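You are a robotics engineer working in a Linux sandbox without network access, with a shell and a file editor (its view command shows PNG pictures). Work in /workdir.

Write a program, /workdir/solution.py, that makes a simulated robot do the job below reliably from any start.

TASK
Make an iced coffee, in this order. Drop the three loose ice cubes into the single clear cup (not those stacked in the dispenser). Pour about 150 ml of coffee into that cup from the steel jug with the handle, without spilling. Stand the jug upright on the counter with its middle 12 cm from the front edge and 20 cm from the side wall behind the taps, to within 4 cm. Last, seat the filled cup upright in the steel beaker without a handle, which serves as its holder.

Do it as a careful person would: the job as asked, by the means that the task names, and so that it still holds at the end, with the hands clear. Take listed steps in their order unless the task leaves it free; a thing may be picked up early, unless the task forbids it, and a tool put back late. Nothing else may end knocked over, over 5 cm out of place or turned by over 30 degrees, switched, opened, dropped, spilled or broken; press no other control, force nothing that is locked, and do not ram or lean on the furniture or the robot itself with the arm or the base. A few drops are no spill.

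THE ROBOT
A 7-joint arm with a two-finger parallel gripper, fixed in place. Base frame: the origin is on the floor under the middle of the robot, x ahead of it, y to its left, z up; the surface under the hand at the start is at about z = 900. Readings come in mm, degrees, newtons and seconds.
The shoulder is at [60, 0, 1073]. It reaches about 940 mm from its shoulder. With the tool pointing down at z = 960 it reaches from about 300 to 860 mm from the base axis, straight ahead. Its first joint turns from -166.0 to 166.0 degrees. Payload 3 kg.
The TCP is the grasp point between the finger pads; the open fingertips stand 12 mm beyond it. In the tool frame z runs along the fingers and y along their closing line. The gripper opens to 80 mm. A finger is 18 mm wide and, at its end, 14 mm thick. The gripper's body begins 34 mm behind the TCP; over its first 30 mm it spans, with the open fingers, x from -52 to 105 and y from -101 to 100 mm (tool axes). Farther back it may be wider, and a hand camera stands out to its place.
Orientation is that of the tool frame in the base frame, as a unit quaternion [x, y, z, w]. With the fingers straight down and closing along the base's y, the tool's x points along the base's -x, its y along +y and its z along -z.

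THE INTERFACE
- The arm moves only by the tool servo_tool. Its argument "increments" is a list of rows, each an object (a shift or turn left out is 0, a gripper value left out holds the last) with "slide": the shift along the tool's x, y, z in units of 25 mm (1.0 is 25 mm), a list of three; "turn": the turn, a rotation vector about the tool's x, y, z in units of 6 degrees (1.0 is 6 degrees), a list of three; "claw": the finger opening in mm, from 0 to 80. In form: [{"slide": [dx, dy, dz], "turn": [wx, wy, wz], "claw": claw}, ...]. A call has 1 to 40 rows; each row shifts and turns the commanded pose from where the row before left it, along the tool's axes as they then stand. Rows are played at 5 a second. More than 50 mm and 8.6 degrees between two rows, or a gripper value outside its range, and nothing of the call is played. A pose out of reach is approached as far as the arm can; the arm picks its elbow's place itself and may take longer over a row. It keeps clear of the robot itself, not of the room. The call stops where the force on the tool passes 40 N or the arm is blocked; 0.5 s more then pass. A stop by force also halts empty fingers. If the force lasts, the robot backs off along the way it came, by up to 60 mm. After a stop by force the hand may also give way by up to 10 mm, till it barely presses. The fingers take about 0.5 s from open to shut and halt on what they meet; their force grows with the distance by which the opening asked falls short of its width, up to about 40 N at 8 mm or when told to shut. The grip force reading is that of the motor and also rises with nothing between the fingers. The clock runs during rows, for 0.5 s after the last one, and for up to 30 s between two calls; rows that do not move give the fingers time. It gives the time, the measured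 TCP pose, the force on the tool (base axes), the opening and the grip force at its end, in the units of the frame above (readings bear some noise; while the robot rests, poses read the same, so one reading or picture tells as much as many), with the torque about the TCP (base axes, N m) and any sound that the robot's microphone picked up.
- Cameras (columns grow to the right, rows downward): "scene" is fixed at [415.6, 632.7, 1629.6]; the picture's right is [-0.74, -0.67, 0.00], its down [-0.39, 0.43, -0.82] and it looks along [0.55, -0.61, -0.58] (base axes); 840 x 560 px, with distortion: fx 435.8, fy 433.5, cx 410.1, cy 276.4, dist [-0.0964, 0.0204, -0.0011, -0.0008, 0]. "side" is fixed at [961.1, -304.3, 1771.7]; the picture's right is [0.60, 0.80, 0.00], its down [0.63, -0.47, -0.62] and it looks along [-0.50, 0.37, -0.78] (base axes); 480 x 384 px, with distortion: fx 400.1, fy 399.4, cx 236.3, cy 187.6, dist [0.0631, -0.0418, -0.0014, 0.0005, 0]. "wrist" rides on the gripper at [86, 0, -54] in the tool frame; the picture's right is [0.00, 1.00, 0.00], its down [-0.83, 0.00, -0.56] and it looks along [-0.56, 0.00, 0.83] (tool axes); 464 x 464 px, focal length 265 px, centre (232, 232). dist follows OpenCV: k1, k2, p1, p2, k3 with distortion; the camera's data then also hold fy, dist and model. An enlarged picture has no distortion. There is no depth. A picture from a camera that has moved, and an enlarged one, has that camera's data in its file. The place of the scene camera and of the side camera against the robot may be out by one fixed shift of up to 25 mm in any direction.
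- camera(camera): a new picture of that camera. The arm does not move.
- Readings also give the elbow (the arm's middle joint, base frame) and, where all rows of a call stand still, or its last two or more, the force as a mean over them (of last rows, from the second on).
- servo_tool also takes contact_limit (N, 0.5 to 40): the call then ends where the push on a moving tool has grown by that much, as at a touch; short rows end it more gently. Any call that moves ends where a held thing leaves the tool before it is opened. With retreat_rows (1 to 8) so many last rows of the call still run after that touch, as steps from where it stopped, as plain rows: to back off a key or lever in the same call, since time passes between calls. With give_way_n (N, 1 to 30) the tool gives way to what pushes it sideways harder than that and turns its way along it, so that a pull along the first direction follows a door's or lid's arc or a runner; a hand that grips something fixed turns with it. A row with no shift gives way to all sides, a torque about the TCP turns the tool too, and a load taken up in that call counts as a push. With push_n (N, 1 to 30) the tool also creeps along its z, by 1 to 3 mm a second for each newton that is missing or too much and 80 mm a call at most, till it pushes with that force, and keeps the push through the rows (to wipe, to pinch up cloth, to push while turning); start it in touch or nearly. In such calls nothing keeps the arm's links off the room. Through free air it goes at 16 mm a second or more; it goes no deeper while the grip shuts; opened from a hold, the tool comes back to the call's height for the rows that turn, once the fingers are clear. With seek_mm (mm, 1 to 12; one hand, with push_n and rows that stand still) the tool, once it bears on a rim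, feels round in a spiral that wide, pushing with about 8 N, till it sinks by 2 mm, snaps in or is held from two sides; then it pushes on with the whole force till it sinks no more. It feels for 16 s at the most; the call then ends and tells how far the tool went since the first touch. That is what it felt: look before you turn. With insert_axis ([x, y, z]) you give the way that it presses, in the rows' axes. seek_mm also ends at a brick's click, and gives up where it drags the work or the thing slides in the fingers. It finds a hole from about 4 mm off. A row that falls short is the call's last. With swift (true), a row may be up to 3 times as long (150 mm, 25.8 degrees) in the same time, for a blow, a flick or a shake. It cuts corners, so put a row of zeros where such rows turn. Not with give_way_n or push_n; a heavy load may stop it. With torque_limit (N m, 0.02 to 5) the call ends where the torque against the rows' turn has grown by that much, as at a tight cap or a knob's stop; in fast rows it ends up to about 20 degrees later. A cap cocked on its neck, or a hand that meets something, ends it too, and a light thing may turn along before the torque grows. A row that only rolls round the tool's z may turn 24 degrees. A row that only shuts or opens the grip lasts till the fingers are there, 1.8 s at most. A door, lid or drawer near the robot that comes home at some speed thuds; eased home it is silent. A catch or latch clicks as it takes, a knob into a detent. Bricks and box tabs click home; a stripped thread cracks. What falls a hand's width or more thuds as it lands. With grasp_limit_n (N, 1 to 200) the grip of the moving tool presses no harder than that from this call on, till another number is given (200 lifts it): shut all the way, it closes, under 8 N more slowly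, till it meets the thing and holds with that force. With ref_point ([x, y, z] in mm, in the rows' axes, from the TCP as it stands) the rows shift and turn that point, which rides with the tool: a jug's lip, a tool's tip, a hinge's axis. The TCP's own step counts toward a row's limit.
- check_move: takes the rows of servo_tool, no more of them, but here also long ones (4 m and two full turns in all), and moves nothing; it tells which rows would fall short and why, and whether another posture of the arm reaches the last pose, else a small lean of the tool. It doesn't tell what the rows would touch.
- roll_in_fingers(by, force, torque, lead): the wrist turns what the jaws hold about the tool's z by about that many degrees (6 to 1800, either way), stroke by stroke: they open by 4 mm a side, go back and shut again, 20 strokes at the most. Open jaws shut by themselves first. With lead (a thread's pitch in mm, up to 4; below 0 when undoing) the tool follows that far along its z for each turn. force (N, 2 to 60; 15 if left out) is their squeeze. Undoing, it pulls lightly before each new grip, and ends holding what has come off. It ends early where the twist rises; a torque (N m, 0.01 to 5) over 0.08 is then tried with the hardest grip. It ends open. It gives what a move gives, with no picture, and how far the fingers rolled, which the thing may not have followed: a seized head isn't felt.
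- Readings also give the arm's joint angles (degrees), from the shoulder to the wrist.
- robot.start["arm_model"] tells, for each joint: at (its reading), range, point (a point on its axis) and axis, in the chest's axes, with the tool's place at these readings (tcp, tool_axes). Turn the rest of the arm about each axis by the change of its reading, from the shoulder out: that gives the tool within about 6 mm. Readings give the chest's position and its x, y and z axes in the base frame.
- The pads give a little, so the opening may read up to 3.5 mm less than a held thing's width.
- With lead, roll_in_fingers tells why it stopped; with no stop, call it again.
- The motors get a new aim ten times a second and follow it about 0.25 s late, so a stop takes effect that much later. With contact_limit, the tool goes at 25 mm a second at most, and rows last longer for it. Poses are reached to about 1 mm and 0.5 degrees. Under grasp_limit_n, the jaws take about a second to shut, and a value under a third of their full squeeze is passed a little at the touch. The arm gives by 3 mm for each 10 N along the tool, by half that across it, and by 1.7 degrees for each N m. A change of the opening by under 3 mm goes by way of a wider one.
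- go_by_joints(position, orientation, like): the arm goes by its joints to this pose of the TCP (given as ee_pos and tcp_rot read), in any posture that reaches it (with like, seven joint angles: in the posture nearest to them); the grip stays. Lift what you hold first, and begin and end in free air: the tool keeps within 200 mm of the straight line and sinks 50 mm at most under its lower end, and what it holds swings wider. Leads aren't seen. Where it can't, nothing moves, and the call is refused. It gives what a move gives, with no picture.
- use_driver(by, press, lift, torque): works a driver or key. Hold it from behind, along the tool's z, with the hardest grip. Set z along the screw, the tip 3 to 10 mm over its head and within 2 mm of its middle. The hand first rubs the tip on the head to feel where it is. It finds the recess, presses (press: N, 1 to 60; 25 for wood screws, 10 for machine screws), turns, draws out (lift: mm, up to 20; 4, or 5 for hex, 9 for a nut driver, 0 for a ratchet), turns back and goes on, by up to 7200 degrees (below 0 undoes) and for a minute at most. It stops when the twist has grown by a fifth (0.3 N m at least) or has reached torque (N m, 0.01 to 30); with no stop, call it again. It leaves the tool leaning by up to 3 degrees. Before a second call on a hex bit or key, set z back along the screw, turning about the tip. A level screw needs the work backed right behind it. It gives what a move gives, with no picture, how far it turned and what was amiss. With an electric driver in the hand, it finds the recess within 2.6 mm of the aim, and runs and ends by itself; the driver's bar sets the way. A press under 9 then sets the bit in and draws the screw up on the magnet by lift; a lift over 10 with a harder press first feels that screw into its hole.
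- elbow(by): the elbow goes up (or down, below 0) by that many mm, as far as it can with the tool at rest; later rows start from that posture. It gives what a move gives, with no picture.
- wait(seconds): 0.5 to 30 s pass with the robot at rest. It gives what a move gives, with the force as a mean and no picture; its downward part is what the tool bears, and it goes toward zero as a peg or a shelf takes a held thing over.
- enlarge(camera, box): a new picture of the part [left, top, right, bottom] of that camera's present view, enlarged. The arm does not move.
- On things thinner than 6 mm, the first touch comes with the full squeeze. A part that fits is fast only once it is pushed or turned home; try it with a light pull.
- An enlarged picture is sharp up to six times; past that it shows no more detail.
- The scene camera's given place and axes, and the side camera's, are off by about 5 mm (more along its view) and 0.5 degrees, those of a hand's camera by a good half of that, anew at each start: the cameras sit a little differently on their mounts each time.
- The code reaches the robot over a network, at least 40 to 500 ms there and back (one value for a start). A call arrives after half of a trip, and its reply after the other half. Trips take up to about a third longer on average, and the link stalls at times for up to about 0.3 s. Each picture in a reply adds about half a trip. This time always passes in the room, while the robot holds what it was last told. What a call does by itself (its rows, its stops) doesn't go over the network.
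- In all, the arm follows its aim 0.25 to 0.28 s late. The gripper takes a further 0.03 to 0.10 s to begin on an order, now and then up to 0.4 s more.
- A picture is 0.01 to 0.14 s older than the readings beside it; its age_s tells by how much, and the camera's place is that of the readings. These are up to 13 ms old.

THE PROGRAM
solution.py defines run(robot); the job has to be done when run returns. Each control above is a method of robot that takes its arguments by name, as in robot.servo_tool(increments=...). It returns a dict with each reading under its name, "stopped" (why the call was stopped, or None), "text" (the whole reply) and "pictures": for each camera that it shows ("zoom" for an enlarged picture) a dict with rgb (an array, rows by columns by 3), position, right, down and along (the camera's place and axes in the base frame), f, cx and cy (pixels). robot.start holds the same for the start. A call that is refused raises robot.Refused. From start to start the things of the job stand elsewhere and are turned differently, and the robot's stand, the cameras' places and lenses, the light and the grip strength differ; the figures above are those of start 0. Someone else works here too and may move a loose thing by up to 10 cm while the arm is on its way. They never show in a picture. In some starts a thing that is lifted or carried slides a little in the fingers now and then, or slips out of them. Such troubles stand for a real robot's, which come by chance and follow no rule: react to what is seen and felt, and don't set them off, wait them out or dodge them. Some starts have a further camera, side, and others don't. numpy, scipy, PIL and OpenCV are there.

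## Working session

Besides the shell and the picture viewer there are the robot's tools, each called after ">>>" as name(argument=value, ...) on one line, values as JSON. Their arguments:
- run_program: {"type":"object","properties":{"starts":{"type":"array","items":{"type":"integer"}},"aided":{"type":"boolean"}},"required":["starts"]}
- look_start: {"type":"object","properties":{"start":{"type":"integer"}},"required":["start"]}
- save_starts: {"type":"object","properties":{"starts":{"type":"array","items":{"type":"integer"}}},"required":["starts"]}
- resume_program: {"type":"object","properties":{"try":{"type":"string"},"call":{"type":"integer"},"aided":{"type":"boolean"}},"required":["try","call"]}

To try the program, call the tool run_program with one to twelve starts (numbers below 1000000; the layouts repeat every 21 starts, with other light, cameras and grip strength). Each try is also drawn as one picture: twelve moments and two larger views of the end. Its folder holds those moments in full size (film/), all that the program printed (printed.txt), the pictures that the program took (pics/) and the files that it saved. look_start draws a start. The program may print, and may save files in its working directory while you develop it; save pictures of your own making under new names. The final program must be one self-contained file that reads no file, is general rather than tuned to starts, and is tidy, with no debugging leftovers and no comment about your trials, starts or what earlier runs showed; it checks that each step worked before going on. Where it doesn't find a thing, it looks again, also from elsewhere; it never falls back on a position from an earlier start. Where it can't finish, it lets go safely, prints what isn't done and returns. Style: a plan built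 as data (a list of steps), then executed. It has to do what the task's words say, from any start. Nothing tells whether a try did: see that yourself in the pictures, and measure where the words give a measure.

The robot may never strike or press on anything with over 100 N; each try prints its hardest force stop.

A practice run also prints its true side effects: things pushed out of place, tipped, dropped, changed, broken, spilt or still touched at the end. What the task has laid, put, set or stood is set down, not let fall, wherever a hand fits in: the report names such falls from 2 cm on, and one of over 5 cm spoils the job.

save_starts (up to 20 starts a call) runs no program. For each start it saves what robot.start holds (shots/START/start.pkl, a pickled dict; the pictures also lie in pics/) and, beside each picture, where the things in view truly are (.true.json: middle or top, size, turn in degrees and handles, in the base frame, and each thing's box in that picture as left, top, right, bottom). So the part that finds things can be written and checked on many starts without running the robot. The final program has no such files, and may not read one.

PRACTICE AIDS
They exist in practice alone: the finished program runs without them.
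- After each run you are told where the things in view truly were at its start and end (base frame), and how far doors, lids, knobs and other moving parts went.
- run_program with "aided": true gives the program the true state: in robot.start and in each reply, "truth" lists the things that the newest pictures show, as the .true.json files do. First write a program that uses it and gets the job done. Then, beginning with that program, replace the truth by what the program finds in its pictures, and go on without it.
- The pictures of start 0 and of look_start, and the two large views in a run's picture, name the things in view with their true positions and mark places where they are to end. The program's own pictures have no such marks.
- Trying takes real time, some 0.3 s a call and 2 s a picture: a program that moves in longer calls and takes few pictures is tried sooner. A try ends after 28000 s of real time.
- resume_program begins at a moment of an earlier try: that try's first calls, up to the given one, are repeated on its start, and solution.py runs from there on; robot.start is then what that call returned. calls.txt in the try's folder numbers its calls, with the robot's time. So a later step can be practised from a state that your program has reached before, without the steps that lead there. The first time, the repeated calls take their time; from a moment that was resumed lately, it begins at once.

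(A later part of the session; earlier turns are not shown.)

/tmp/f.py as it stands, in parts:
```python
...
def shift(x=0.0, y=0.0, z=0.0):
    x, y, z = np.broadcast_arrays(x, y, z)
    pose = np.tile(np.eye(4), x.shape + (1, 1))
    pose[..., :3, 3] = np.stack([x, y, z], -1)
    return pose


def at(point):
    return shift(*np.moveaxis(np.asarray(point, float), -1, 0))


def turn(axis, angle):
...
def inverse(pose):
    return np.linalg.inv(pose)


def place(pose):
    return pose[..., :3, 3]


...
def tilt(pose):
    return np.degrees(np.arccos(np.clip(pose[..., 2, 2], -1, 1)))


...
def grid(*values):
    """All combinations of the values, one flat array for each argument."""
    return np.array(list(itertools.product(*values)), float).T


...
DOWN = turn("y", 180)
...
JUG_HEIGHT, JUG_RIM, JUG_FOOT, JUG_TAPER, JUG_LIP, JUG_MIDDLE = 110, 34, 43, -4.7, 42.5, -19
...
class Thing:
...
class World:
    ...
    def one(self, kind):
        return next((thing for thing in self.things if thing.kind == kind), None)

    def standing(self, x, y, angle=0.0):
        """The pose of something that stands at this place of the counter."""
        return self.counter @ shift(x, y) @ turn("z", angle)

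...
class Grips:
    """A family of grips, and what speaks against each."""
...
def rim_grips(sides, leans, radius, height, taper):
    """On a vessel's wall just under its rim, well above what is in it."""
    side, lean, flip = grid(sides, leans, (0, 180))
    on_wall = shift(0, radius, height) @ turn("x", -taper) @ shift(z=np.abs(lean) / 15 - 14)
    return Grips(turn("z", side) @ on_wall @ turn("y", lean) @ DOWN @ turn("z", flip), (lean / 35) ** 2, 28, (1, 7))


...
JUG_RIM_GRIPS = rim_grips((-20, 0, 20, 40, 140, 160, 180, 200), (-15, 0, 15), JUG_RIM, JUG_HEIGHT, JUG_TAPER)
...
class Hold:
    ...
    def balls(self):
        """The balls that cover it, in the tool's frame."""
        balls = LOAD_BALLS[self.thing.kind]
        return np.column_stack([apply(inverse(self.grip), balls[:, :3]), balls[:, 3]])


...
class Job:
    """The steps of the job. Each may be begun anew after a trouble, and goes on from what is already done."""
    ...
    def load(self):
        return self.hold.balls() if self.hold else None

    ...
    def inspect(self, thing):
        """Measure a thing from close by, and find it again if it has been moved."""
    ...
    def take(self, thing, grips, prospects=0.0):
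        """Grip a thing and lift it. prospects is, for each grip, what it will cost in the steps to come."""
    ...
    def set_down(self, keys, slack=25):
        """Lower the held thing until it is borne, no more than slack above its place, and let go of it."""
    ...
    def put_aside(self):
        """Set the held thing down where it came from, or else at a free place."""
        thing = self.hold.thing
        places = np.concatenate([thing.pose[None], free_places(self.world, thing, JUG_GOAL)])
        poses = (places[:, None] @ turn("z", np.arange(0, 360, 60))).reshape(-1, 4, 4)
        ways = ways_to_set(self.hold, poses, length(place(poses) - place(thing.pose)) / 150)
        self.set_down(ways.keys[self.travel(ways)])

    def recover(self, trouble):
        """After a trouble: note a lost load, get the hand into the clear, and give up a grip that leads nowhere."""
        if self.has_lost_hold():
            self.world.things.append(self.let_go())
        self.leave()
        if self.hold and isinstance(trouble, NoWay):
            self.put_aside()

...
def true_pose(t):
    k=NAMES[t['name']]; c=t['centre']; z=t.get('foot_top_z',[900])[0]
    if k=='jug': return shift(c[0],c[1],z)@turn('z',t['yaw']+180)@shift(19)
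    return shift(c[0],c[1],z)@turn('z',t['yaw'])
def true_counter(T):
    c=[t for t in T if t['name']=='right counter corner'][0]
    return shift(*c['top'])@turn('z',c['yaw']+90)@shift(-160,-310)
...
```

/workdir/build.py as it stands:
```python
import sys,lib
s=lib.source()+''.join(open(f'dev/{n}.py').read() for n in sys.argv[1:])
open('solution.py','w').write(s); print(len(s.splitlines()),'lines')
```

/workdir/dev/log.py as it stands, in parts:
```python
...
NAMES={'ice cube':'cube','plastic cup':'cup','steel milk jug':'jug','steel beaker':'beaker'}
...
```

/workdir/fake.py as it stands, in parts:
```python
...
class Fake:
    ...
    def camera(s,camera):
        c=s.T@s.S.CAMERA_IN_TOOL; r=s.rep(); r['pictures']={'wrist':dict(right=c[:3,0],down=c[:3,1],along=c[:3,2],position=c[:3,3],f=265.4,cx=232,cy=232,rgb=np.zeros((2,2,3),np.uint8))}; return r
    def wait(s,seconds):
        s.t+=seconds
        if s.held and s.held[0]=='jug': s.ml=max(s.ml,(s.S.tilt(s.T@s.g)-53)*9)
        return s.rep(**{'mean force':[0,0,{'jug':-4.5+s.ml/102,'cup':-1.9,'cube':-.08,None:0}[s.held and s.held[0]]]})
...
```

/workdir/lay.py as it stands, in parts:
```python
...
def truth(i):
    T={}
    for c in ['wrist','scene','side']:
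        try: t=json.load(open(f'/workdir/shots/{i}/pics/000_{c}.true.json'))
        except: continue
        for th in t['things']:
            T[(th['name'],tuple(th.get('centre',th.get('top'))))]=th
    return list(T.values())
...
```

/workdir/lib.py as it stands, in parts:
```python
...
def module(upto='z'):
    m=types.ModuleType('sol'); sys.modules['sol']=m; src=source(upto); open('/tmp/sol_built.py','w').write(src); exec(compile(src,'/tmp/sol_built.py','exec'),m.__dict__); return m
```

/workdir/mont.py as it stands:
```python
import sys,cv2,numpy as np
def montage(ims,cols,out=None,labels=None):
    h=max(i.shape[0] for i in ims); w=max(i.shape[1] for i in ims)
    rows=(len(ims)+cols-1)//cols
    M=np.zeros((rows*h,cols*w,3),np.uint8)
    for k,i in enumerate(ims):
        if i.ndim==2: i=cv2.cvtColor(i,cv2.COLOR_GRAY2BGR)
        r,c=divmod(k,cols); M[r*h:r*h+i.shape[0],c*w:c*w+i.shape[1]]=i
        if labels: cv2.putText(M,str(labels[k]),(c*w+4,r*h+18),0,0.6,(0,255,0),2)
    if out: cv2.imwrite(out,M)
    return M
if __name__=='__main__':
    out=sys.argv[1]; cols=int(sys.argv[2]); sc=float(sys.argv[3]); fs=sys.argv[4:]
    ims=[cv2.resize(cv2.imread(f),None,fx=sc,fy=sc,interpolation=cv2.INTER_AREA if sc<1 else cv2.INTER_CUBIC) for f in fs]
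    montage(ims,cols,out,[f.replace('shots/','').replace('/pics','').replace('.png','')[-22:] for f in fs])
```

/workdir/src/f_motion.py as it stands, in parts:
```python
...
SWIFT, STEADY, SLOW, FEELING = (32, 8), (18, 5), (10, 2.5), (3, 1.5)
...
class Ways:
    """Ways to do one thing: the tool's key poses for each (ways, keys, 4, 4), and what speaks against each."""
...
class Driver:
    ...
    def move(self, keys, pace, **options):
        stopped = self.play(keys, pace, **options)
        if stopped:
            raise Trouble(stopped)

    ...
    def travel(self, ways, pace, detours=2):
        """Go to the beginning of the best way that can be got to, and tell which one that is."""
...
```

>>> run_program(starts=[0,1,9,12,14,17], aided=true)

```text
start 0: the program ran to its end; ended at 389 s after 144 calls; force stops 0; side effects: none; picture: runs/019_start0/film.png
truly, at the start (base frame, mm): ice cube middle [441.0, -262.0, 909.0], turned 87.0 degrees; plastic cup middle [589.0, 3.0, 959.0], turned 107.0 degrees; ice cube middle [469.0, -312.0, 909.0], turned 47.0 degrees; ice cube middle [427.0, -156.0, 909.0], turned -98.0 degrees; steel milk jug middle [378.0, -7.0, 955.0], turned 142.0 degrees; right counter corner top [410.0, -130.0, 900.0], turned -90.0 degrees; steel beaker middle [757.0, 245.0, 944.0], turned 81.0 degrees
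truly, at the end (base frame, mm): ice cube middle [753.0, 225.0, 980.0], turned -157.0 degrees; plastic cup middle [756.0, 243.0, 982.0], turned 130.0 degrees; ice cube middle [747.0, 251.0, 980.0], turned 29.0 degrees; ice cube middle [774.0, 248.0, 980.0], turned -85.0 degrees; steel milk jug middle [360.0, -234.0, 955.0], turned 150.0 degrees; right counter corner top [410.0, -130.0, 900.0], turned -90.0 degrees; steel beaker middle [756.0, 243.0, 944.0], turned 78.0 degrees; ristretto key middle [1024.0, 104.0, 1254.0], slid to -0.0 (shut 0.0, open 2.0); espresso key middle [1007.0, 57.0, 1254.0], slid to -0.0 (shut 0.0, open 2.0); right pick-up tray middle [427.0, 226.0, 916.0], slid to 0.0 (shut 0.0, open 135.0); double key middle [990.0, 10.0, 1254.0], slid to -0.0 (shut 0.0, open 2.0); standby key middle [1010.0, 66.0, 1325.0], slid to -0.0 (shut 0.0, open 2.0); middle pick-up tray middle [427.0, 429.0, 916.0], slid to 0.0 (shut 0.0, open 135.0); lungo key middle [972.0, -37.0, 1254.0], slid to -0.0 (shut 0.0, open 2.0); americano key middle [955.0, -84.0, 1254.0], slid to -0.0 (shut 0.0, open 2.0)
truly, parts that move: right pick-up tray slides from 0 (shut) to 135 (open) mm: 0 at the start, 0 to 0 on the way, 0 at the end; americano key slides from 0 (shut) to 2 (open) mm: -0 at the start, -0 to -0 on the way, -0 at the end; lungo key slides from 0 (shut) to 2 (open) mm: -0 at the start, -0 to -0 on the way, -0 at the end; hot water key slides from 0 (shut) to 2 (open) mm: -0 at the start, -0 to -0 on the way, -0 at the end; double key slides from 0 (shut) to 2 (open) mm: -0 at the start, -0 to -0 on the way, -0 at the end; rinse key slides from 0 (shut) to 2 (open) mm: -0 at the start, -0 to -0 on the way, -0 at the end; espresso key slides from 0 (shut) to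 2 (open) mm: -0 at the start, -0 to -0 on the way, -0 at the end; stop key slides from 0 (shut) to 2 (open) mm: -0 at the start, -0 to -0 on the way, -0 at the end
done: find the things
done: drop ice cube 1 into the cup
done: drop ice cube 2 into the cup
done: drop ice cube 3 into the cup
poured 150 ml
done: pour the coffee
done: stand the jug at its place
done: seat the cup in the beaker
cpu 16 pictures 31

start 1: the program ran to its end; ended at 332 s after 120 calls; force stops 0; side effects: spilled 52 ml or g; milk jug is still touched; something was spilt; picture: runs/019_start1/film.png
truly, at the start (base frame, mm): ice cube middle [450.0, -243.0, 909.0], turned 180.0 degrees; plastic cup middle [852.0, 19.0, 959.0], turned 178.0 degrees; ice cube middle [465.0, -133.0, 909.0], turned -121.0 degrees; ice cube middle [498.0, -249.0, 909.0], turned -115.0 degrees; steel milk jug middle [426.0, 53.0, 955.0], turned -77.0 degrees; right counter corner top [460.0, -80.0, 900.0], turned -90.0 degrees; steel beaker middle [758.0, 141.0, 944.0], turned -137.0 degrees; right pick-up tray middle [477.0, 276.0, 916.0], slid to 0.0 (shut 0.0, open 135.0)
truly, at the end (base frame, mm): ice cube middle [550.0, 114.0, 944.0], turned -36.0 degrees; plastic cup middle [558.0, 103.0, 959.0], turned 137.0 degrees; ice cube middle [554.0, 86.0, 943.0], turned -9.0 degrees; ice cube middle [576.0, 103.0, 943.0], turned 108.0 degrees; steel milk jug middle [419.0, -159.0, 977.0], turned 90.0 degrees; right counter corner top [460.0, -80.0, 900.0], turned -90.0 degrees; steel beaker middle [758.0, 141.0, 944.0], turned -137.0 degrees; right pick-up tray middle [477.0, 276.0, 916.0], slid to 0.0 (shut 0.0, open 135.0)
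truly, parts that move: right pick-up tray slides from 0 (shut) to 135 (open) mm: 0 at the start, 0 to 0 on the way, 0 at the end; americano key slides from 0 (shut) to 2 (open) mm: -0 at the start, -0 to -0 on the way, -0 at the end; lungo key slides from 0 (shut) to 2 (open) mm: -0 at the start, -0 to -0 on the way, -0 at the end; hot water key slides from 0 (shut) to 2 (open) mm: -0 at the start, -0 to -0 on the way, -0 at the end; rinse key slides from 0 (shut) to 2 (open) mm: -0 at the start, -0 to -0 on the way, -0 at the end; stop key slides from 0 (shut) to 2 (open) mm: -0 at the start, -0 to -0 on the way, -0 at the end; middle pick-up tray slides from 0 (shut) to 135 (open) mm: 0 at the start, 0 to 0 on the way, 0 at the end
done: find the things
done: drop ice cube 1 into the cup
done: drop ice cube 2 into the cup
done: drop ice cube 3 into the cup
poured 155 ml
done: pour the coffee
stand the jug at its place: the jug doesn't come to rest at its place
stand the jug at its place: the jug doesn't come to rest at its place
stand the jug at its place: the jug doesn't come to rest at its place
stand the jug at its place: the jug doesn't come to rest at its place
stand the jug at its place: the jug doesn't come to rest at its place
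not done: stand the jug at its place; seat the cup in the beaker
cpu 13 pictures 25

start 9: the program ran to its end; ended at 290 s after 115 calls; force stops 0; side effects: milk jug tipped; spilled 150 ml or g; milk jug is still touched; something was spilt; picture: runs/019_start9/film.png
truly, at the start (base frame, mm): ice cube middle [198.0, -338.0, 909.0], turned 27.0 degrees; plastic cup middle [682.0, -377.0, 959.0], turned 116.0 degrees; ice cube middle [163.0, -518.0, 909.0], turned 124.0 degrees; ice cube middle [282.0, -404.0, 909.0], turned -80.0 degrees; steel milk jug middle [360.0, -220.0, 955.0], turned 119.0 degrees; right counter corner top [198.0, -382.0, 900.0], turned -135.0 degrees; steel beaker middle [564.0, -513.0, 944.0], turned -42.0 degrees
truly, at the end (base frame, mm): ice cube middle [733.0, -348.0, 923.0], turned -79.0 degrees; plastic cup middle [718.0, -352.0, 959.0], turned 110.0 degrees; ice cube middle [708.0, -342.0, 925.0], turned 9.0 degrees; ice cube middle [713.0, -368.0, 926.0], turned -169.0 degrees; steel milk jug middle [127.0, -410.0, 979.0], turned 30.0 degrees; right counter corner top [198.0, -382.0, 900.0], turned -135.0 degrees; steel beaker middle [564.0, -513.0, 944.0], turned -42.0 degrees; right pick-up tray middle [462.0, -142.0, 916.0], slid to 0.0 (shut 0.0, open 135.0)
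truly, parts that move: right pick-up tray slides from 0 (shut) to 135 (open) mm: 0 at the start, 0 to 0 on the way, 0 at the end; americano key slides from 0 (shut) to 2 (open) mm: -0 at the start, -0 to -0 on the way, -0 at the end; lungo key slides from 0 (shut) to 2 (open) mm: -0 at the start, -0 to -0 on the way, -0 at the end; hot water key slides from 0 (shut) to 2 (open) mm: -0 at the start, -0 to -0 on the way, -0 at the end; double key slides from 0 (shut) to 2 (open) mm: -0 at the start, -0 to -0 on the way, -0 at the end; rinse key slides from 0 (shut) to 2 (open) mm: -0 at the start, -0 to -0 on the way, -0 at the end; espresso key slides from 0 (shut) to 2 (open) mm: -0 at the start, -0 to -0 on the way, -0 at the end; stop key slides from 0 (shut) to 2 (open) mm: -0 at the start, -0 to -0 on the way, -0 at the end
done: find the things
done: drop ice cube 1 into the cup
done: drop ice cube 2 into the cup
done: drop ice cube 3 into the cup
poured 183 ml
done: pour the coffee
stand the jug at its place: the jug doesn't come to rest at its place
stand the jug at its place: the jug doesn't come to rest at its place
stand the jug at its place: the jug doesn't come to rest at its place
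stand the jug at its place: the jug doesn't come to rest at its place
stand the jug at its place: the jug doesn't come to rest at its place
not done: stand the jug at its place; seat the cup in the beaker
cpu 14 pictures 25

start 12: the program ran to its end; ended at 359 s after 171 calls; force stops 0; side effects: spilled 140 ml or g; milk jug was dropped, not set down; something was spilt; picture: runs/019_start12/film.png
truly, at the start (base frame, mm): ice cube middle [466.0, 86.0, 909.0], turned 164.0 degrees; plastic cup middle [520.0, 595.0, 959.0], turned -80.0 degrees; ice cube middle [390.0, 273.0, 909.0], turned 159.0 degrees; ice cube middle [326.0, 234.0, 909.0], turned 56.0 degrees; steel milk jug middle [192.0, 382.0, 955.0], turned -180.0 degrees; right counter corner top [382.0, 269.0, 900.0], turned -45.0 degrees; steel beaker middle [315.0, 687.0, 944.0], turned -44.0 degrees
truly, at the end (base frame, mm): ice cube middle [519.0, 616.0, 922.0], turned 1.0 degrees; plastic cup middle [524.0, 601.0, 959.0], turned -98.0 degrees; ice cube middle [516.0, 589.0, 921.0], turned -7.0 degrees; ice cube middle [539.0, 594.0, 922.0], turned -107.0 degrees; steel milk jug middle [232.0, 509.0, 968.0], turned -148.0 degrees; right counter corner top [382.0, 269.0, 900.0], turned -45.0 degrees; steel beaker middle [270.0, 702.0, 944.0], turned -43.0 degrees; right pick-up tray middle [142.0, 532.0, 916.0], slid to 0.0 (shut 0.0, open 135.0); middle pick-up tray middle [-2.0, 676.0, 916.0], slid to 0.0 (shut 0.0, open 135.0)
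truly, parts that move: right pick-up tray slides from 0 (shut) to 135 (open) mm: 0 at the start, 0 to 0 on the way, 0 at the end; americano key slides from 0 (shut) to 2 (open) mm: -0 at the start, -0 to -0 on the way, -0 at the end; lungo key slides from 0 (shut) to 2 (open) mm: -0 at the start, -0 to -0 on the way, -0 at the end; hot water key slides from 0 (shut) to 2 (open) mm: -0 at the start, -0 to -0 on the way, -0 at the end; double key slides from 0 (shut) to 2 (open) mm: -0 at the start, -0 to -0 on the way, -0 at the end; rinse key slides from 0 (shut) to 2 (open) mm: -0 at the start, -0 to -0 on the way, -0 at the end; espresso key slides from 0 (shut) to 2 (open) mm: -0 at the start, -0 to -0 on the way, -0 at the end; stop key slides from 0 (shut) to 2 (open) mm: -0 at the start, -0 to -0 on the way, -0 at the end
done: find the things
done: drop ice cube 1 into the cup
done: drop ice cube 2 into the cup
done: drop ice cube 3 into the cup
   STOP call 90 stopped in row 21: the held thing left the tool; the commanded pose is now the measured one
pour the coffee: stopped in row 21: the held thing left the tool; the commanded pose is now the measured one
   not confirmed jug [419. 651. 900.] [[363.0, 626.0, 1083.0]]
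pour the coffee: the jug isn't to be seen
   not confirmed jug [419. 651. 900.] [[232.0, 509.0, 968.0]]
pour the coffee: the jug isn't to be seen
   not confirmed jug [419. 651. 900.] [[232.0, 509.0, 968.0]]
pour the coffee: the jug isn't to be seen
   not confirmed jug [419. 651. 900.] [[232.0, 509.0, 968.0]]
pour the coffee: the jug isn't to be seen
not done: pour the coffee; stand the jug at its place; seat the cup in the beaker
cpu 23 pictures 65

start 14: the program ran to its end; ended at 320 s after 120 calls; force stops 0; side effects: spilled 28 ml or g; milk jug is still touched; something was spilt; picture: runs/019_start14/film.png
truly, at the start (base frame, mm): ice cube middle [488.0, -200.0, 909.0], turned 153.0 degrees; plastic cup middle [610.0, 250.0, 959.0], turned 86.0 degrees; ice cube middle [450.0, -136.0, 909.0], turned 90.0 degrees; ice cube middle [336.0, -185.0, 909.0], turned -24.0 degrees; steel milk jug middle [392.0, 93.0, 955.0], turned 32.0 degrees; right counter corner top [410.0, -30.0, 900.0], turned -90.0 degrees; steel beaker middle [810.0, -24.0, 944.0], turned -81.0 degrees
truly, at the end (base frame, mm): ice cube middle [600.0, 240.0, 948.0], turned -6.0 degrees; plastic cup middle [611.0, 250.0, 959.0], turned 86.0 degrees; ice cube middle [606.0, 268.0, 948.0], turned 88.0 degrees; ice cube middle [628.0, 257.0, 947.0], turned 178.0 degrees; steel milk jug middle [379.0, -111.0, 975.0], turned 75.0 degrees; right counter corner top [410.0, -30.0, 900.0], turned -90.0 degrees; steel beaker middle [810.0, -24.0, 944.0], turned -81.0 degrees; right pick-up tray middle [427.0, 326.0, 916.0], slid to 0.0 (shut 0.0, open 135.0)
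truly, parts that move: right pick-up tray slides from 0 (shut) to 135 (open) mm: 0 at the start, 0 to 0 on the way, 0 at the end; americano key slides from 0 (shut) to 2 (open) mm: -0 at the start, -0 to -0 on the way, -0 at the end; hot water key slides from 0 (shut) to 2 (open) mm: -0 at the start, -0 to -0 on the way, -0 at the end; rinse key slides from 0 (shut) to 2 (open) mm: -0 at the start, -0 to -0 on the way, -0 at the end; stop key slides from 0 (shut) to 2 (open) mm: -0 at the start, -0 to -0 on the way, -0 at the end; middle pick-up tray slides from 0 (shut) to 135 (open) mm: 0 at the start, 0 to 0 on the way, 0 at the end
done: find the things
done: drop ice cube 1 into the cup
done: drop ice cube 2 into the cup
drop ice cube 3 into the cup: the cube isn't in the fingers
   not confirmed cube [ 488. -200.  900.] [[500.0, -249.0, 909.0], [601.0, 240.0, 921.0], [608.0, 265.0, 921.0]]
done: drop ice cube 3 into the cup
poured 150 ml
done: pour the coffee
stand the jug at its place: the jug doesn't come to rest at its place
stand the jug at its place: the jug doesn't come to rest at its place
stand the jug at its place: the jug doesn't come to rest at its place
stand the jug at its place: the jug doesn't come to rest at its place
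stand the jug at its place: the jug doesn't come to rest at its place
not done: stand the jug at its place; seat the cup in the beaker
cpu 12 pictures 27

start 17: the program ran to its end; ended at 374 s after 172 calls; force stops 0; side effects: milk jug tipped; spilled 243 ml or g; steel cup was pushed out of place; milk jug was dropped, not set down; something was spilt; picture: runs/019_start17/film.png
truly, at the start (base frame, mm): ice cube middle [658.0, 105.0, 909.0], turned 34.0 degrees; plastic cup middle [841.0, 320.0, 959.0], turned 172.0 degrees; ice cube middle [617.0, 115.0, 909.0], turned 45.0 degrees; ice cube middle [717.0, -82.0, 909.0], turned 138.0 degrees; steel milk jug middle [512.0, 238.0, 955.0], turned -101.0 degrees; right counter corner top [594.0, 57.0, 900.0], turned -45.0 degrees; steel beaker middle [523.0, 470.0, 944.0], turned 39.0 degrees; right pick-up tray middle [354.0, 320.0, 916.0], slid to 0.0 (shut 0.0, open 135.0)
truly, at the end (base frame, mm): ice cube middle [687.0, 325.0, 922.0], turned -152.0 degrees; plastic cup middle [690.0, 339.0, 959.0], turned -178.0 degrees; ice cube middle [705.0, 340.0, 923.0], turned -76.0 degrees; ice cube middle [680.0, 348.0, 921.0], turned 165.0 degrees; steel milk jug middle [496.0, 744.0, 932.0], turned 130.0 degrees; right counter corner top [594.0, 57.0, 900.0], turned -45.0 degrees; steel beaker middle [480.0, 500.0, 944.0], turned 44.0 degrees; right pick-up tray middle [354.0, 320.0, 916.0], slid to 0.0 (shut 0.0, open 135.0); middle pick-up tray middle [211.0, 464.0, 916.0], slid to 0.0 (shut 0.0, open 135.0)
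truly, parts that move: right pick-up tray slides from 0 (shut) to 135 (open) mm: 0 at the start, 0 to 0 on the way, 0 at the end; americano key slides from 0 (shut) to 2 (open) mm: -0 at the start, -0 to -0 on the way, -0 at the end; hot water key slides from 0 (shut) to 2 (open) mm: -0 at the start, -0 to -0 on the way, -0 at the end; lungo key slides from 0 (shut) to 2 (open) mm: -0 at the start, -0 to -0 on the way, -0 at the end; rinse key slides from 0 (shut) to 2 (open) mm: -0 at the start, -0 to -0 on the way, -0 at the end; double key slides from 0 (shut) to 2 (open) mm: -0 at the start, -0 to -0 on the way, -0 at the end; stop key slides from 0 (shut) to 2 (open) mm: -0 at the start, -0 to -0 on the way, -0 at the end; espresso key slides from 0 (shut) to 2 (open) mm: -0 at the start, -0 to -0 on the way, -0 at the end
done: find the things
done: drop ice cube 1 into the cup
done: drop ice cube 2 into the cup
done: drop ice cube 3 into the cup
   STOP call 91 stopped in row 29: the held thing left the tool; the commanded pose is now the measured one
pour the coffee: stopped in row 29: the held thing left the tool; the commanded pose is now the measured one
   not confirmed jug [627. 434. 900.] [[570.0, 440.0, 1085.0]]
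pour the coffee: the jug isn't to be seen
   not confirmed jug [627. 434. 900.] [[496.0, 744.0, 932.0]]
pour the coffee: the jug isn't to be seen
   not confirmed jug [627. 434. 900.] [[496.0, 744.0, 932.0]]
pour the coffee: the jug isn't to be seen
   not confirmed jug [627. 434. 900.] [[496.0, 744.0, 932.0]]
pour the coffee: the jug isn't to be seen
not done: pour the coffee; stand the jug at its place; seat the cup in the beaker
cpu 23 pictures 65
```

```bash
cd /workdir; cat > a1.py <<'E'
import pickle,sys,numpy as np,lib
m=lib.module(); np.set_printoptions(precision=2,suppress=True,linewidth=200)
for d in sys.argv[1:]:
    L=pickle.load(open(f'runs/{d}/log.pkl','rb')); print(d)
    ev=[]
    for e in L['log']:
        if e['held']=='jug' or (e['who'][1:3]==['take','pour']):
            j=[t for t in e['truth'] if 'jug' in t['name']]
            if j and e['held']:
                p=e['tool']@m.inverse(e['grip']); c=m.place(p@m.shift(-19,0,55))
                ev.append((e['n'],'pic tilt %.1f err %s open %.1f lean %.0f flipx %.0f'%(j[0]['tilt'],(p[:3,:3].T@(np.array(j[0]['centre'])-c)).round(1),e['opening'],180-m.tilt(e['grip']),e['grip'][0,0])))
    for x in L['moves']:
        if x[0]=='wait' and x[2]>5: ev.append((x[1],'wait %s F %s T %s open %.1f'%(x[2],np.array(x[3]),np.array(x[4]),x[5])))
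        if x[0]=='heard': ev.append((x[1],str(x[2])))
    for n,t in sorted(ev)[:22]: print('  ',n,t)
E
python3 a1.py 018_start3 019_start0 019_start1 019_start9 019_start12 019_start14 019_start17; sed -n 78,92p runs/019_start12/calls.txt | cut -c1-250
```

```text
018_start3
   27 thud
   70 wait 20 F [ 0.06  0.   -4.57] T [0.28 0.06 0.01] open 15.1
   72 pic tilt 3.0 err [-1.9  0.1 -2.5] open 15.1 lean 30 flipx 1
   96 wait 10 F [ 0.04  0.01 -3.04] T [-0.02 -0.08 -0.01] open 15.1
   98 wait 15 F [-0.01  0.03 -3.09] T [ 0.05  0.11 -0.01] open 15.1
019_start0
   87 wait 20 F [ 0.    0.03 -4.51] T [0.17 0.16 0.  ] open 14.8
   89 pic tilt 1.0 err [-0.4 -0.2 -0.7] open 14.8 lean 20 flipx -1
   116 wait 10 F [ 0.03 -0.04 -3.01] T [ 0.01 -0.09  0.04] open 14.8
   118 wait 15 F [ 0.11  0.01 -3.04] T [0.03 0.2  0.01] open 14.8
019_start1
   27 thud
   87 wait 20 F [-0.02 -0.02 -4.55] T [-0.23 -0.08  0.  ] open 14.7
   89 pic tilt 37.0 err [-29.7  -0.9 -10.9] open 14.7 lean 30 flipx 1
   96 wait 10 F [ 0.04 -0.03 -3.33] T [-0.09  0.02  0.02] open 14.7
   99 wait 10 F [ 0.09  0.02 -3.05] T [-0.05  0.01 -0.01] open 14.6
   101 wait 15 F [ 0.   -0.01 -3.03] T [ 0.1  -0.02 -0.02] open 14.6
019_start9
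   27 thud
   88 wait 20 F [-0.03 -0.01 -4.54] T [ 0.05 -0.25  0.01] open 15.0
   90 pic tilt 39.0 err [-32.1   0.4 -12.8] open 15.0 lean 30 flipx 1
   94 thud
   95 wait 15 F [ 0.    0.06 -2.75] T [ 0.05 -0.03 -0.02] open 14.9
019_start12
   87 wait 20 F [ 0.03  0.01 -4.54] T [ 0.11  0.02 -0.04] open 14.8
   89 pic tilt 30.0 err [-24.3   0.9 -11.1] open 14.8 lean 40 flipx 1
   98 thud
019_start14
   27 thud
   87 wait 20 F [-0.03  0.02 -4.55] T [ 0.04 -0.04  0.  ] open 14.7
   89 pic tilt 40.0 err [-33.7   0.4 -12.3] open 14.7 lean 30 flipx 1
   98 wait 10 F [-0.09  0.07 -3.11] T [-0.03 -0.01  0.01] open 14.7
   100 wait 15 F [ 0.01  0.02 -3.08] T [0.07 0.03 0.02] open 14.7
019_start17
   87 wait 20 F [ 0.03  0.03 -4.57] T [-0.23  0.1   0.  ] open 14.7
   89 pic tilt 14.0 err [-10.8  -0.3  -7.9] open 14.7 lean 40 flipx 1
   109 thud
78 176.5 s servo_tool
79 176.6 s camera
80 178.3 s servo_tool
81 180.5 s servo_tool
82 180.6 s camera
83 182.3 s servo_tool
84 188.7 s servo_tool
85 189.7 s servo_tool
86 192.0 s servo_tool
87 212.6 s wait
88 219.6 s servo_tool
89 219.7 s camera
90 225.0 s servo_tool
91 226.0 s servo_tool
92 228.9 s servo_tool
```

```bash
cd /workdir; ls runs/019_start1/pics | tr '\n' ' '; python3 mont.py v/m.png 4 0.9 runs/018_start3/pics/072_wrist.png runs/019_start0/pics/089_wrist.png runs/019_start1/pics/089_wrist.png runs/019_start9/pics/090_wrist.png runs/019_start12/pics/089_wrist.png runs/019_start14/pics/089_wrist.png runs/019_start17/pics/089_wrist.png runs/019_start17/pics/082_wrist.png; cat xlib.py | head -60
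```

```text
000_scene.json 000_scene.png 000_side.json 000_side.png 000_wrist.json 000_wrist.png 002_wrist.json 002_wrist.png 005_wrist.json 005_wrist.png 007_wrist.json 007_wrist.png 010_wrist.json 010_wrist.png 012_wrist.json 012_wrist.png 015_wrist.json 015_wrist.png 017_wrist.json 017_wrist.png 022_wrist.json 022_wrist.png 030_wrist.json 030_wrist.png 032_wrist.json 032_wrist.png 039_wrist.json 039_wrist.png 043_wrist.json 043_wrist.png 051_wrist.json 051_wrist.png 053_wrist.json 053_wrist.png 060_wrist.json 060_wrist.png 063_wrist.json 063_wrist.png 071_wrist.json 071_wrist.png 073_wrist.json 073_wrist.png 079_wrist.json 079_wrist.png 082_wrist.json 082_wrist.png 084_wrist.json 084_wrist.png 098_wrist.json 098_wrist.png 100_wrist.json 100_wrist.png 103_wrist.json 103_wrist.png 112_wrist.json 112_wrist.png import numpy as np, time, pickle
from scipy.spatial.transform import Rotation as Rot, Slerp
CAM_P=np.array([86,0,-54.]); CAM_A=np.array([-0.5629,0,0.8264])
def unit(v): v=np.asarray(v,float); return v/np.linalg.norm(v)
def Rz(a): return Rot.from_euler('z',a,degrees=True).as_matrix()
def Ry(a): return Rot.from_euler('y',a,degrees=True).as_matrix()
def Rx(a): return Rot.from_euler('x',a,degrees=True).as_matrix()
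DOWN=np.diag([-1.,1,-1])
def proj(p,P):
    d=np.asarray(P,float)-p['position']; z=d@p['along']
    return np.stack([p['cx']+p['f']*(d@p['right'])/z,p['cy']+p.get('fy',p['f'])*(d@p['down'])/z],-1)
class X:
    def __init__(s,robot):
        s.r=robot; s.last=robot.start; s.sync(); s.log=[]
    def sync(s):
        s.p=np.array(s.last['ee_pos'],float); s.R=Rot.from_quat(s.last['tcp_rot']).as_matrix()
    def rows(s,poses,step=30,turn=6,claw=None):
        rows=[]; p,R=s.p,s.R
        for p1,R1 in poses:
            p1=np.asarray(p1,float); rv=Rot.from_matrix(R.T@R1).as_rotvec()
            n=int(max(1,np.ceil(np.linalg.norm(p1-p)/step),np.ceil(np.degrees(np.linalg.norm(rv))/turn)))
            d=(p1-p)/n
            for k in range(n):
                row={'slide':list(R.T@d/25),'turn':list(np.degrees(rv)/n/6)}
                if claw is not None: row['claw']=claw
                rows.append(row); R=R@Rot.from_rotvec(rv/n).as_matrix()
            p=p1
        return rows,p,R
    def go(s,p,R=None,step=30,turn=6,claw=None,quiet=False,**kw):
        return s.path([(p,s.R if R is None else R)],step,turn,claw,quiet,**kw)
    def path(s,poses,step=30,turn=6,claw=None,quiet=False,**kw):
        rows,p,R=s.rows(poses,step,turn,claw)
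        for k in range(0,len(rows),40):
            t=time.time(); s.last=s.r.servo_tool(increments=rows[k:k+40],**kw)
            if s.last['stopped']: break
        s.sync()
        if not quiet: print('go',np.round(p,1),'got',s.last['ee_pos'],'ang err',round(np.degrees(Rot.from_matrix(R.T@s.R).magnitude()),2),'t',s.last['time'],'F',s.last['wrist_force'],'T',s.last['torque'],'op',s.last['opening'],s.last['grip_force'],'q',s.last['joint angles'],'stop',s.last['stopped'],list(s.last.get('pictures',{})))
        return s.last
    def claw(s,w,**kw):
        s.last=s.r.servo_tool(increments=[{'claw':w}],**kw); s.sync(); print('claw',w,s.last['opening'],s.last['grip_force'],s.last['wrist_force'],s.last['torque'],s.last['stopped']); return s.last
    def campose(s,target,dist,az,el):
        a=Rz(az)@np.array([np.cos(np.radians(el)),0,-np.sin(np.radians(el))])
        R=Rz(az)@Ry(el-55.74)@DOWN
        return np.asarray(target)-a*dist-R@CAM_P,R
    def zoom(s,P,half,cam='wrist'):
        pic=s.r.camera(camera=cam)['pictures'][cam] if cam not in s.last.get('pictures',{}) else s.last['pictures'][cam]
        c=proj(pic,P); h=half*pic['f']/np.linalg.norm(np.asarray(P)-pic['position'])
        H,W=pic['rgb'].shape[:2]
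        box=[int(max(0,c[0]-h)),int(max(0,c[1]-h)),int(min(W,c[0]+h)),int(min(H,c[1]+h))]
        z=s.r.enlarge(camera=cam,box=box); q=z['pictures']['zoom']
        print('zoom',box,q['rgb'].shape,q['f'],q['cx'],q['cy'],q['along'],pic['along'])
        return q
def extra(r): return [l for l in r['text'].split('\n') if l.split(':')[0] not in ('time','ee_pos','tcp_rot','wrist_force','torque','opening','grip_force','joint angles','elbow','chest position','chest axes',"joints allow a turn about the tool's z of")]
def show(robot,names,r=None):
    r=r or robot.check_move(increments=[{}])
    for t in r['truth']:
        if any(n in t['name'] for n in names): print('   ',{k:v for k,v in t.items() if k not in('box','size','handles')})[ WARN:0@0.008] global loadsave.cpp:275 findDecoder imread_('runs/018_start3/pics/072_wrist.png'): can't open/read file: check file path/integrity
Traceback (most recent call last):
  File "/workdir/mont.py", line 14, in <module>
    ims=[cv2.resize(cv2.imread(f),None,fx=sc,fy=sc,interpolation=cv2.INTER_AREA if sc<1 else cv2.INTER_CUBIC) for f in fs]
         ~~~~~~~~~~^^^^^^^^^^^^^^^^^^^^^^^^^^^^^^^^^^^^^^^^^^^^^^^^^^^^^^^^^^^^^^^^^^^^^^^^^^^^^^^^^^^^^^^^^^
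cv2.error: OpenCV(4.12.0) /io/opencv/modules/imgproc/src/resize.cpp:4208: error: (-215:Assertion failed) !ssize.empty() in function 'resize'
```

View /workdir/v/m.png

```text
The path /workdir/v/m.png does not exist. Please provide a valid path.
```

```bash
cd /workdir; cat > lg.py <<'E'
import pickle,glob,numpy as np,cv2
def load(d): return pickle.load(open(f'/workdir/runs/{d}/log.pkl','rb'))
def img(e): return cv2.imdecode(e['png'],1)
def bgr(e): return img(e)[...,::-1].copy()
E
python3 - <<'E'
import lg,mont
ims=[];lab=[]
for d in '018_start3 019_start0 019_start1 019_start9 019_start12 019_start14 019_start17'.split():
    e=[e for e in lg.load(d)['log'] if e['held']=='jug'][0]; ims.append(lg.bgr(e)); lab.append(d[4:])
mont.montage(ims,4,'v/m.png',lab)
E
```

```text
(no output)
```

View /workdir/v/m.png

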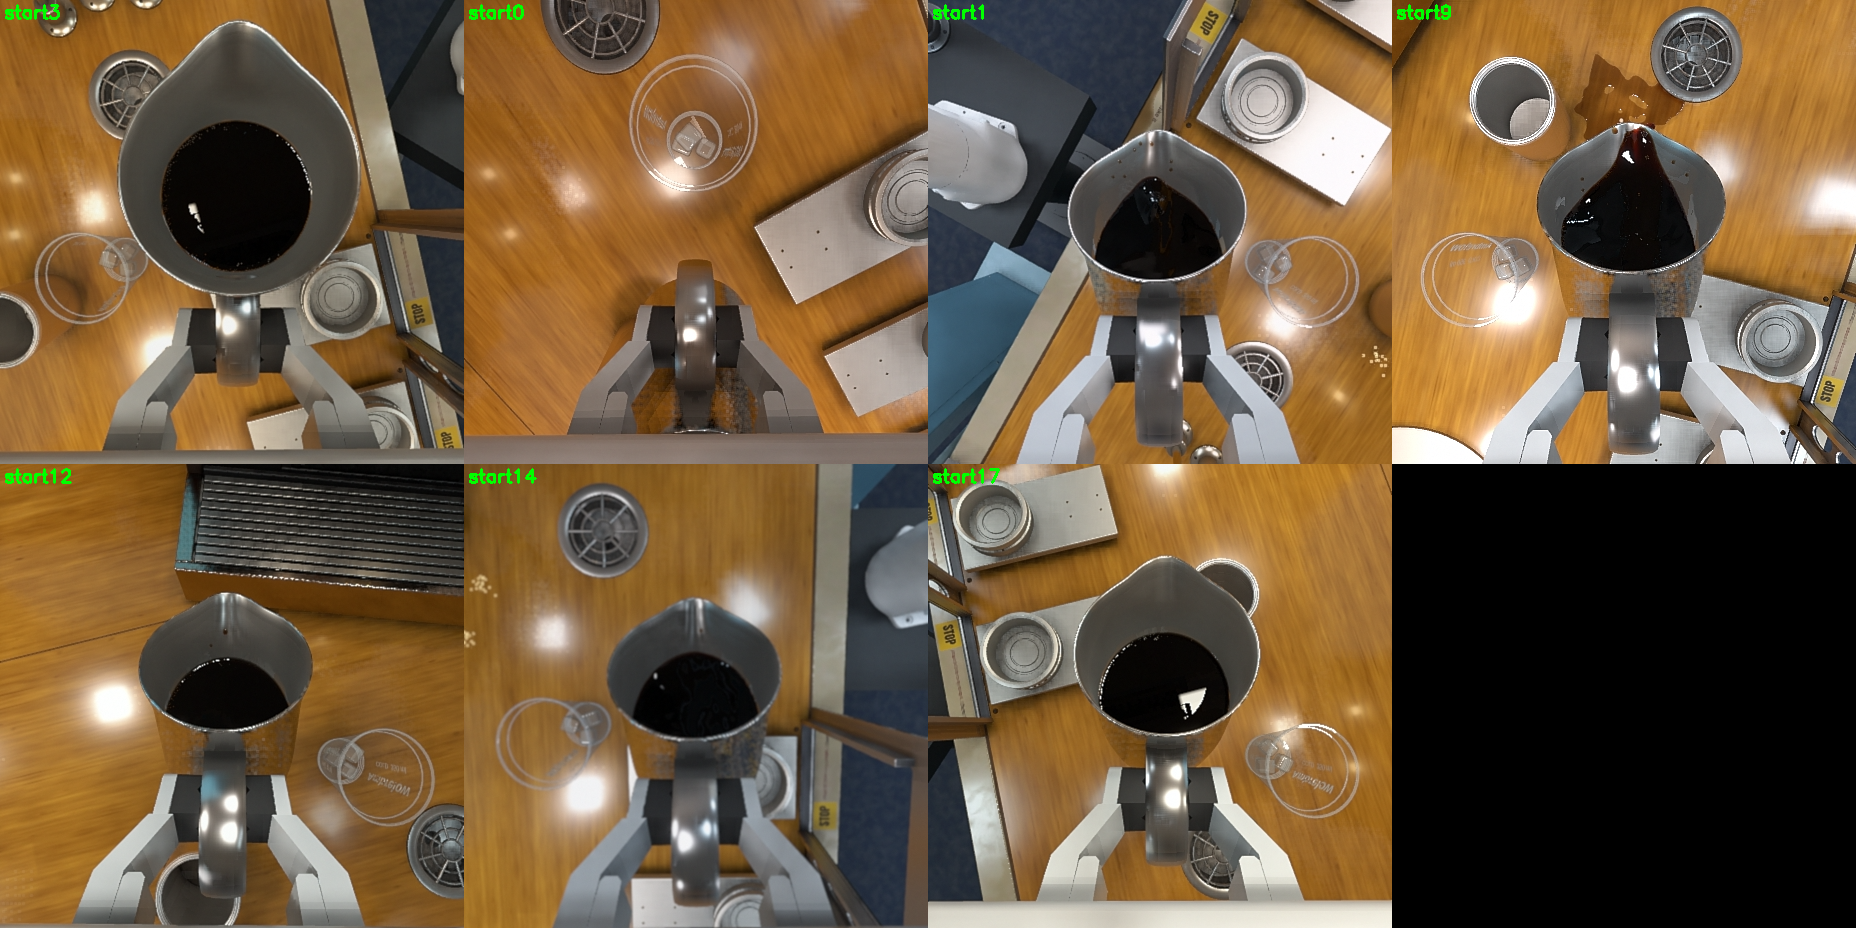

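```bash
cd /workdir; python3 - <<'E'
import lay
print([t for t in lay.truth(0) if 'jug' in t['name']])
E
cat > dev/exp_grip.py <<'E'

def setup(robot):
    job=Job(robot); w=job.world; T=robot.start['truth']
    w.counter=true_counter(T); w.unseen=0
    w.things=[Thing(NAMES[t['name']],true_pose(t)) for t in T if t['name'] in NAMES]
    return job
def jugtruth(job):
    r=job.robot.camera(camera='wrist'); t=[t for t in r['truth'] if 'jug' in t['name']]
    return t[0] if t else None
def trial(job,name,grips):
    d=job.driver; jug=job.world.one('jug'); home=jug.pose.copy()
    try:
        job.inspect(jug); job.take(jug,grips)
    except Trouble as e:
        print(name,'take failed',e); job.recover(e); return
    out=[]; gf=job.robot.last['grip_force']; op=d.opening
    def rec():
        r=job.robot.wait(seconds=1.5); t=jugtruth(job); out.append('%.0f/%.2f'%(t['tilt'] if t else -1,np.hypot(*r['torque'][:2]))); return t
    rec(); p=d.pose.copy(); up=shift(z=110)@p
    try:
        for goal in (up,shift(*(job.world.counter[:3,0]*90))@up,up,at(place(up))@turn('z',40)@at(-place(up))@up,up,p):
            d.move(goal,STEADY); t=rec()
            if t and t['tilt']>25: break
        pose=d.pose@inverse(job.hold.grip)
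        if t and t['tilt']>3 and grips.widths[0]>5:
            g=job.hold.grip; job.hold.grip=at(place(g))@turn('y',-t['tilt'])@at(-place(g))@g
        d.move(shift(z=40)@jug.pose@job.hold.grip,SLOW)
        job.set_down([shift(z=z)@jug.pose@job.hold.grip for z in (25,0,100)])
    finally: print(name,'gf',gf,'open',op,' '.join(out))
def hg(x,z,lean):
    return Grips(shift(x,0,z)@turn('y',-lean)@DOWN@turn('z',np.array([0,180])),np.zeros(2),46,(10,20))
def _run(robot):
    job=setup(robot)
    for name,g in (('lean15',hg(-58,92,15)),('lean0',hg(-54,92,0)),('lean30',hg(-58,92,30)),('lean15b',hg(-58,92,15)),('rim',JUG_RIM_GRIPS)):
        trial(job,name,g)
E
python3 build.py truth_eyes log exp_grip
```

```text
[{'name': 'steel milk jug', 'centre': [378.0, -7.0, 955.0], 'size': [125.0, 86.0, 110.0], 'yaw': 142.0, 'tilt': 0, 'foot_top_z': [900.0, 1010.0], 'handles': [[330.0, 31.0, 970.0]], 'box': [182, 156, 216, 211]}]
1183 lines
```

>>> run_program(starts=[14,1], aided=true)

```text
start 14: the program crashed; ended at 56 s after 32 calls; force stops 0; side effects: milk jug is still touched; picture: runs/020_start14/film.png
truly, at the start (base frame, mm): ice cube middle [488.0, -200.0, 909.0], turned 153.0 degrees; plastic cup middle [610.0, 250.0, 959.0], turned 86.0 degrees; ice cube middle [450.0, -136.0, 909.0], turned 90.0 degrees; ice cube middle [336.0, -185.0, 909.0], turned -24.0 degrees; steel milk jug middle [392.0, 93.0, 955.0], turned 32.0 degrees; right counter corner top [410.0, -30.0, 900.0], turned -90.0 degrees; steel beaker middle [810.0, -24.0, 944.0], turned -81.0 degrees
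truly, at the end (base frame, mm): ice cube middle [488.0, -200.0, 909.0], turned 153.0 degrees; plastic cup middle [610.0, 250.0, 959.0], turned 86.0 degrees; ice cube middle [450.0, -136.0, 909.0], turned 90.0 degrees; ice cube middle [336.0, -185.0, 909.0], turned -24.0 degrees; steel milk jug middle [412.0, 107.0, 974.0], turned 32.0 degrees; right counter corner top [410.0, -30.0, 900.0], turned -90.0 degrees; steel beaker middle [810.0, -24.0, 944.0], turned -81.0 degrees; right pick-up tray middle [427.0, 326.0, 916.0], slid to 0.0 (shut 0.0, open 135.0)
truly, parts that move: right pick-up tray slides from 0 (shut) to 135 (open) mm: 0 at the start, 0 to 0 on the way, 0 at the end; middle pick-up tray slides from 0 (shut) to 135 (open) mm: 0 at the start, 0 to 0 on the way, 0 at the end
lean15 gf 30.9 open 15.2 23/0.12 23/0.17 23/0.13 24/0.18 24/0.13 24/0.15 24/0.10
cpu 1 pictures 2
Traceback (most recent call last):
  File "solution.py", line 1145, in run
    try: _run(r)
         ~~~~^^^
  File "solution.py", line 1183, in _run
    trial(job,name,g)
    ~~~~~^^^^^^^^^^^^
  File "solution.py", line 1176, in trial
    job.set_down([shift(z=z)@jug.pose@job.hold.grip for z in (25,0,100)])
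    ~~~~~~~~~~~~^^^^^^^^^^^^^^^^^^^^^^^^^^^^^^^^^^^^^^^^^^^^^^^^^^^^^^^^^
  File "solution.py", line 887, in set_down
    raise Trouble(f"the {self.hold.thing.kind} doesn't come to rest at its place")
<run_path>.Trouble: the jug doesn't come to rest at its place

start 1: the program crashed; ended at 136 s after 69 calls; force stops 1, the hardest at 51 N; side effects: milk jug is still touched; something was spilt; milk jug does not stay where it was left; picture: runs/020_start1/film.png
truly, at the start (base frame, mm): ice cube middle [450.0, -243.0, 909.0], turned 180.0 degrees; plastic cup middle [852.0, 19.0, 959.0], turned 178.0 degrees; ice cube middle [465.0, -133.0, 909.0], turned -121.0 degrees; ice cube middle [498.0, -249.0, 909.0], turned -115.0 degrees; steel milk jug middle [426.0, 53.0, 955.0], turned -77.0 degrees; right counter corner top [460.0, -80.0, 900.0], turned -90.0 degrees; steel beaker middle [758.0, 141.0, 944.0], turned -137.0 degrees; right pick-up tray middle [477.0, 276.0, 916.0], slid to 0.0 (shut 0.0, open 135.0)
truly, at the end (base frame, mm): ice cube middle [450.0, -243.0, 909.0], turned 180.0 degrees; plastic cup middle [852.0, 19.0, 959.0], turned 178.0 degrees; ice cube middle [465.0, -133.0, 909.0], turned -121.0 degrees; ice cube middle [498.0, -249.0, 909.0], turned -115.0 degrees; steel milk jug middle [548.0, -5.0, 1098.0], turned -44.0 degrees; right counter corner top [460.0, -80.0, 900.0], turned -90.0 degrees; steel beaker middle [758.0, 141.0, 944.0], turned -137.0 degrees; right pick-up tray middle [477.0, 276.0, 916.0], slid to 0.0 (shut 0.0, open 135.0); stop key middle [954.0, -175.0, 1254.0], slid to -0.0 (shut 0.0, open 2.0); rinse key middle [971.0, -128.0, 1254.0], slid to -0.0 (shut 0.0, open 2.0);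 hot water key middle [988.0, -81.0, 1254.0], slid to -0.0 (shut 0.0, open 2.0)
truly, parts that move: right pick-up tray slides from 0 (shut) to 135 (open) mm: 0 at the start, 0 to 0 on the way, 0 at the end; middle pick-up tray slides from 0 (shut) to 135 (open) mm: 0 at the start, 0 to 0 on the way, 0 at the end; stop key slides from 0 (shut) to 2 (open) mm: -0 at the start, -0 to -0 on the way, -0 at the end; rinse key slides from 0 (shut) to 2 (open) mm: -0 at the start, -0 to -0 on the way, -0 at the end; hot water key slides from 0 (shut) to 2 (open) mm: -0 at the start, -0 to -0 on the way, -0 at the end
   STOP call 9 stopped in row 8: the held thing left the tool; the commanded pose is now the measured one
lean15 take failed stopped in row 8: the held thing left the tool; the commanded pose is now the measured one
   not confirmed jug [422.  74. 900.] [[430.0, 39.0, 955.0]]
lean0 gf 30.3 open 15.1 35/0.07 35/0.05
lean30 take failed the jug isn't in the fingers
   not confirmed jug [429.  53. 900.] [[455.0, 1.0, 955.0]]
   STOP call 69 stopped in row 8: the force on the tool passed its limit at 51 N (the readings are from after the stop); the c
lean15b gf 30.8 open 15.0 15/0.19 15/0.13
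cpu 4 pictures 16
Traceback (most recent call last):
  File "solution.py", line 1145, in run
    try: _run(r)
         ~~~~^^^
  File "solution.py", line 1183, in _run
    trial(job,name,g)
    ~~~~~^^^^^^^^^^^^
  File "solution.py", line 1170, in trial
    d.move(goal,STEADY); t=rec()
    ~~~~~~^^^^^^^^^^^^^
  File "solution.py", line 497, in move
    raise Trouble(stopped)
<run_path>.Trouble: stopped in row 8: the force on the tool passed its limit at 51 N (the readings are from after the stop); the commanded pose is now the measured one
```

```bash
cd /workdir; python3 - <<'E'
s=open('dev/exp_grip.py').read()
s=s[:s.index('def trial')]+'''
def trial(job,name,grips):
    d=job.driver; jug=job.world.one('jug'); out=[]
    try:
        job.inspect(jug); job.take(jug,grips)
    except Trouble as e:
        print(name,'take failed',e); job.recover(e); return
    gf=job.robot.last['grip_force']; op=d.opening; g=job.hold.grip
    def rec():
        r=job.robot.wait(seconds=1.5); t=jugtruth(job); p=d.pose@inverse(g)
        out.append('%.0f:%.0f %s %.2f|'%(tilt(p),t['tilt'] if t else -1,(p[:3,:3].T@(np.array(t['centre'])-place(p@shift(-19,0,55)))).round().astype(int) if t else '',np.hypot(*r['torque'][:2])))
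    try:
        rec()
        spots=job.world.standing(*grid((200,300,400),(420,500),range(0,360,30)))[:,None]
        keys=spots@shift(z=200)@turn('y',np.array([0,22,44]))@g
        ways=Ways(keys,np.zeros(len(keys)),15,job.hold.balls(),split=2)
        k=keys[job.travel(ways)]; rec()
        d.move(k,SLOW); rec(); job.robot.wait(seconds=20); rec()
        d.move([shift(z=30)@k[2],k[2]],STEADY); rec()
        d.move(k[::-1],SLOW); rec()
        job.put_aside()
    finally: print(name,'gf',gf,'open',op,' '.join(out))
def rg(sides,leans): return rim_grips(sides,leans,JUG_RIM,JUG_HEIGHT,JUG_TAPER)
def _run(robot):
    job=setup(robot)
    for name,g in (('side0',rg((0,180),(0,))),('side40',rg((0,180),(-40,40))),('back0',rg((50,130),(0,))),('back30',rg((45,135),(-30,30)))):
        trial(job,name,g)
'''
open('dev/exp_grip.py','w').write(s)
E
python3 build.py truth_eyes log exp_grip
```

```text
1184 lines
```

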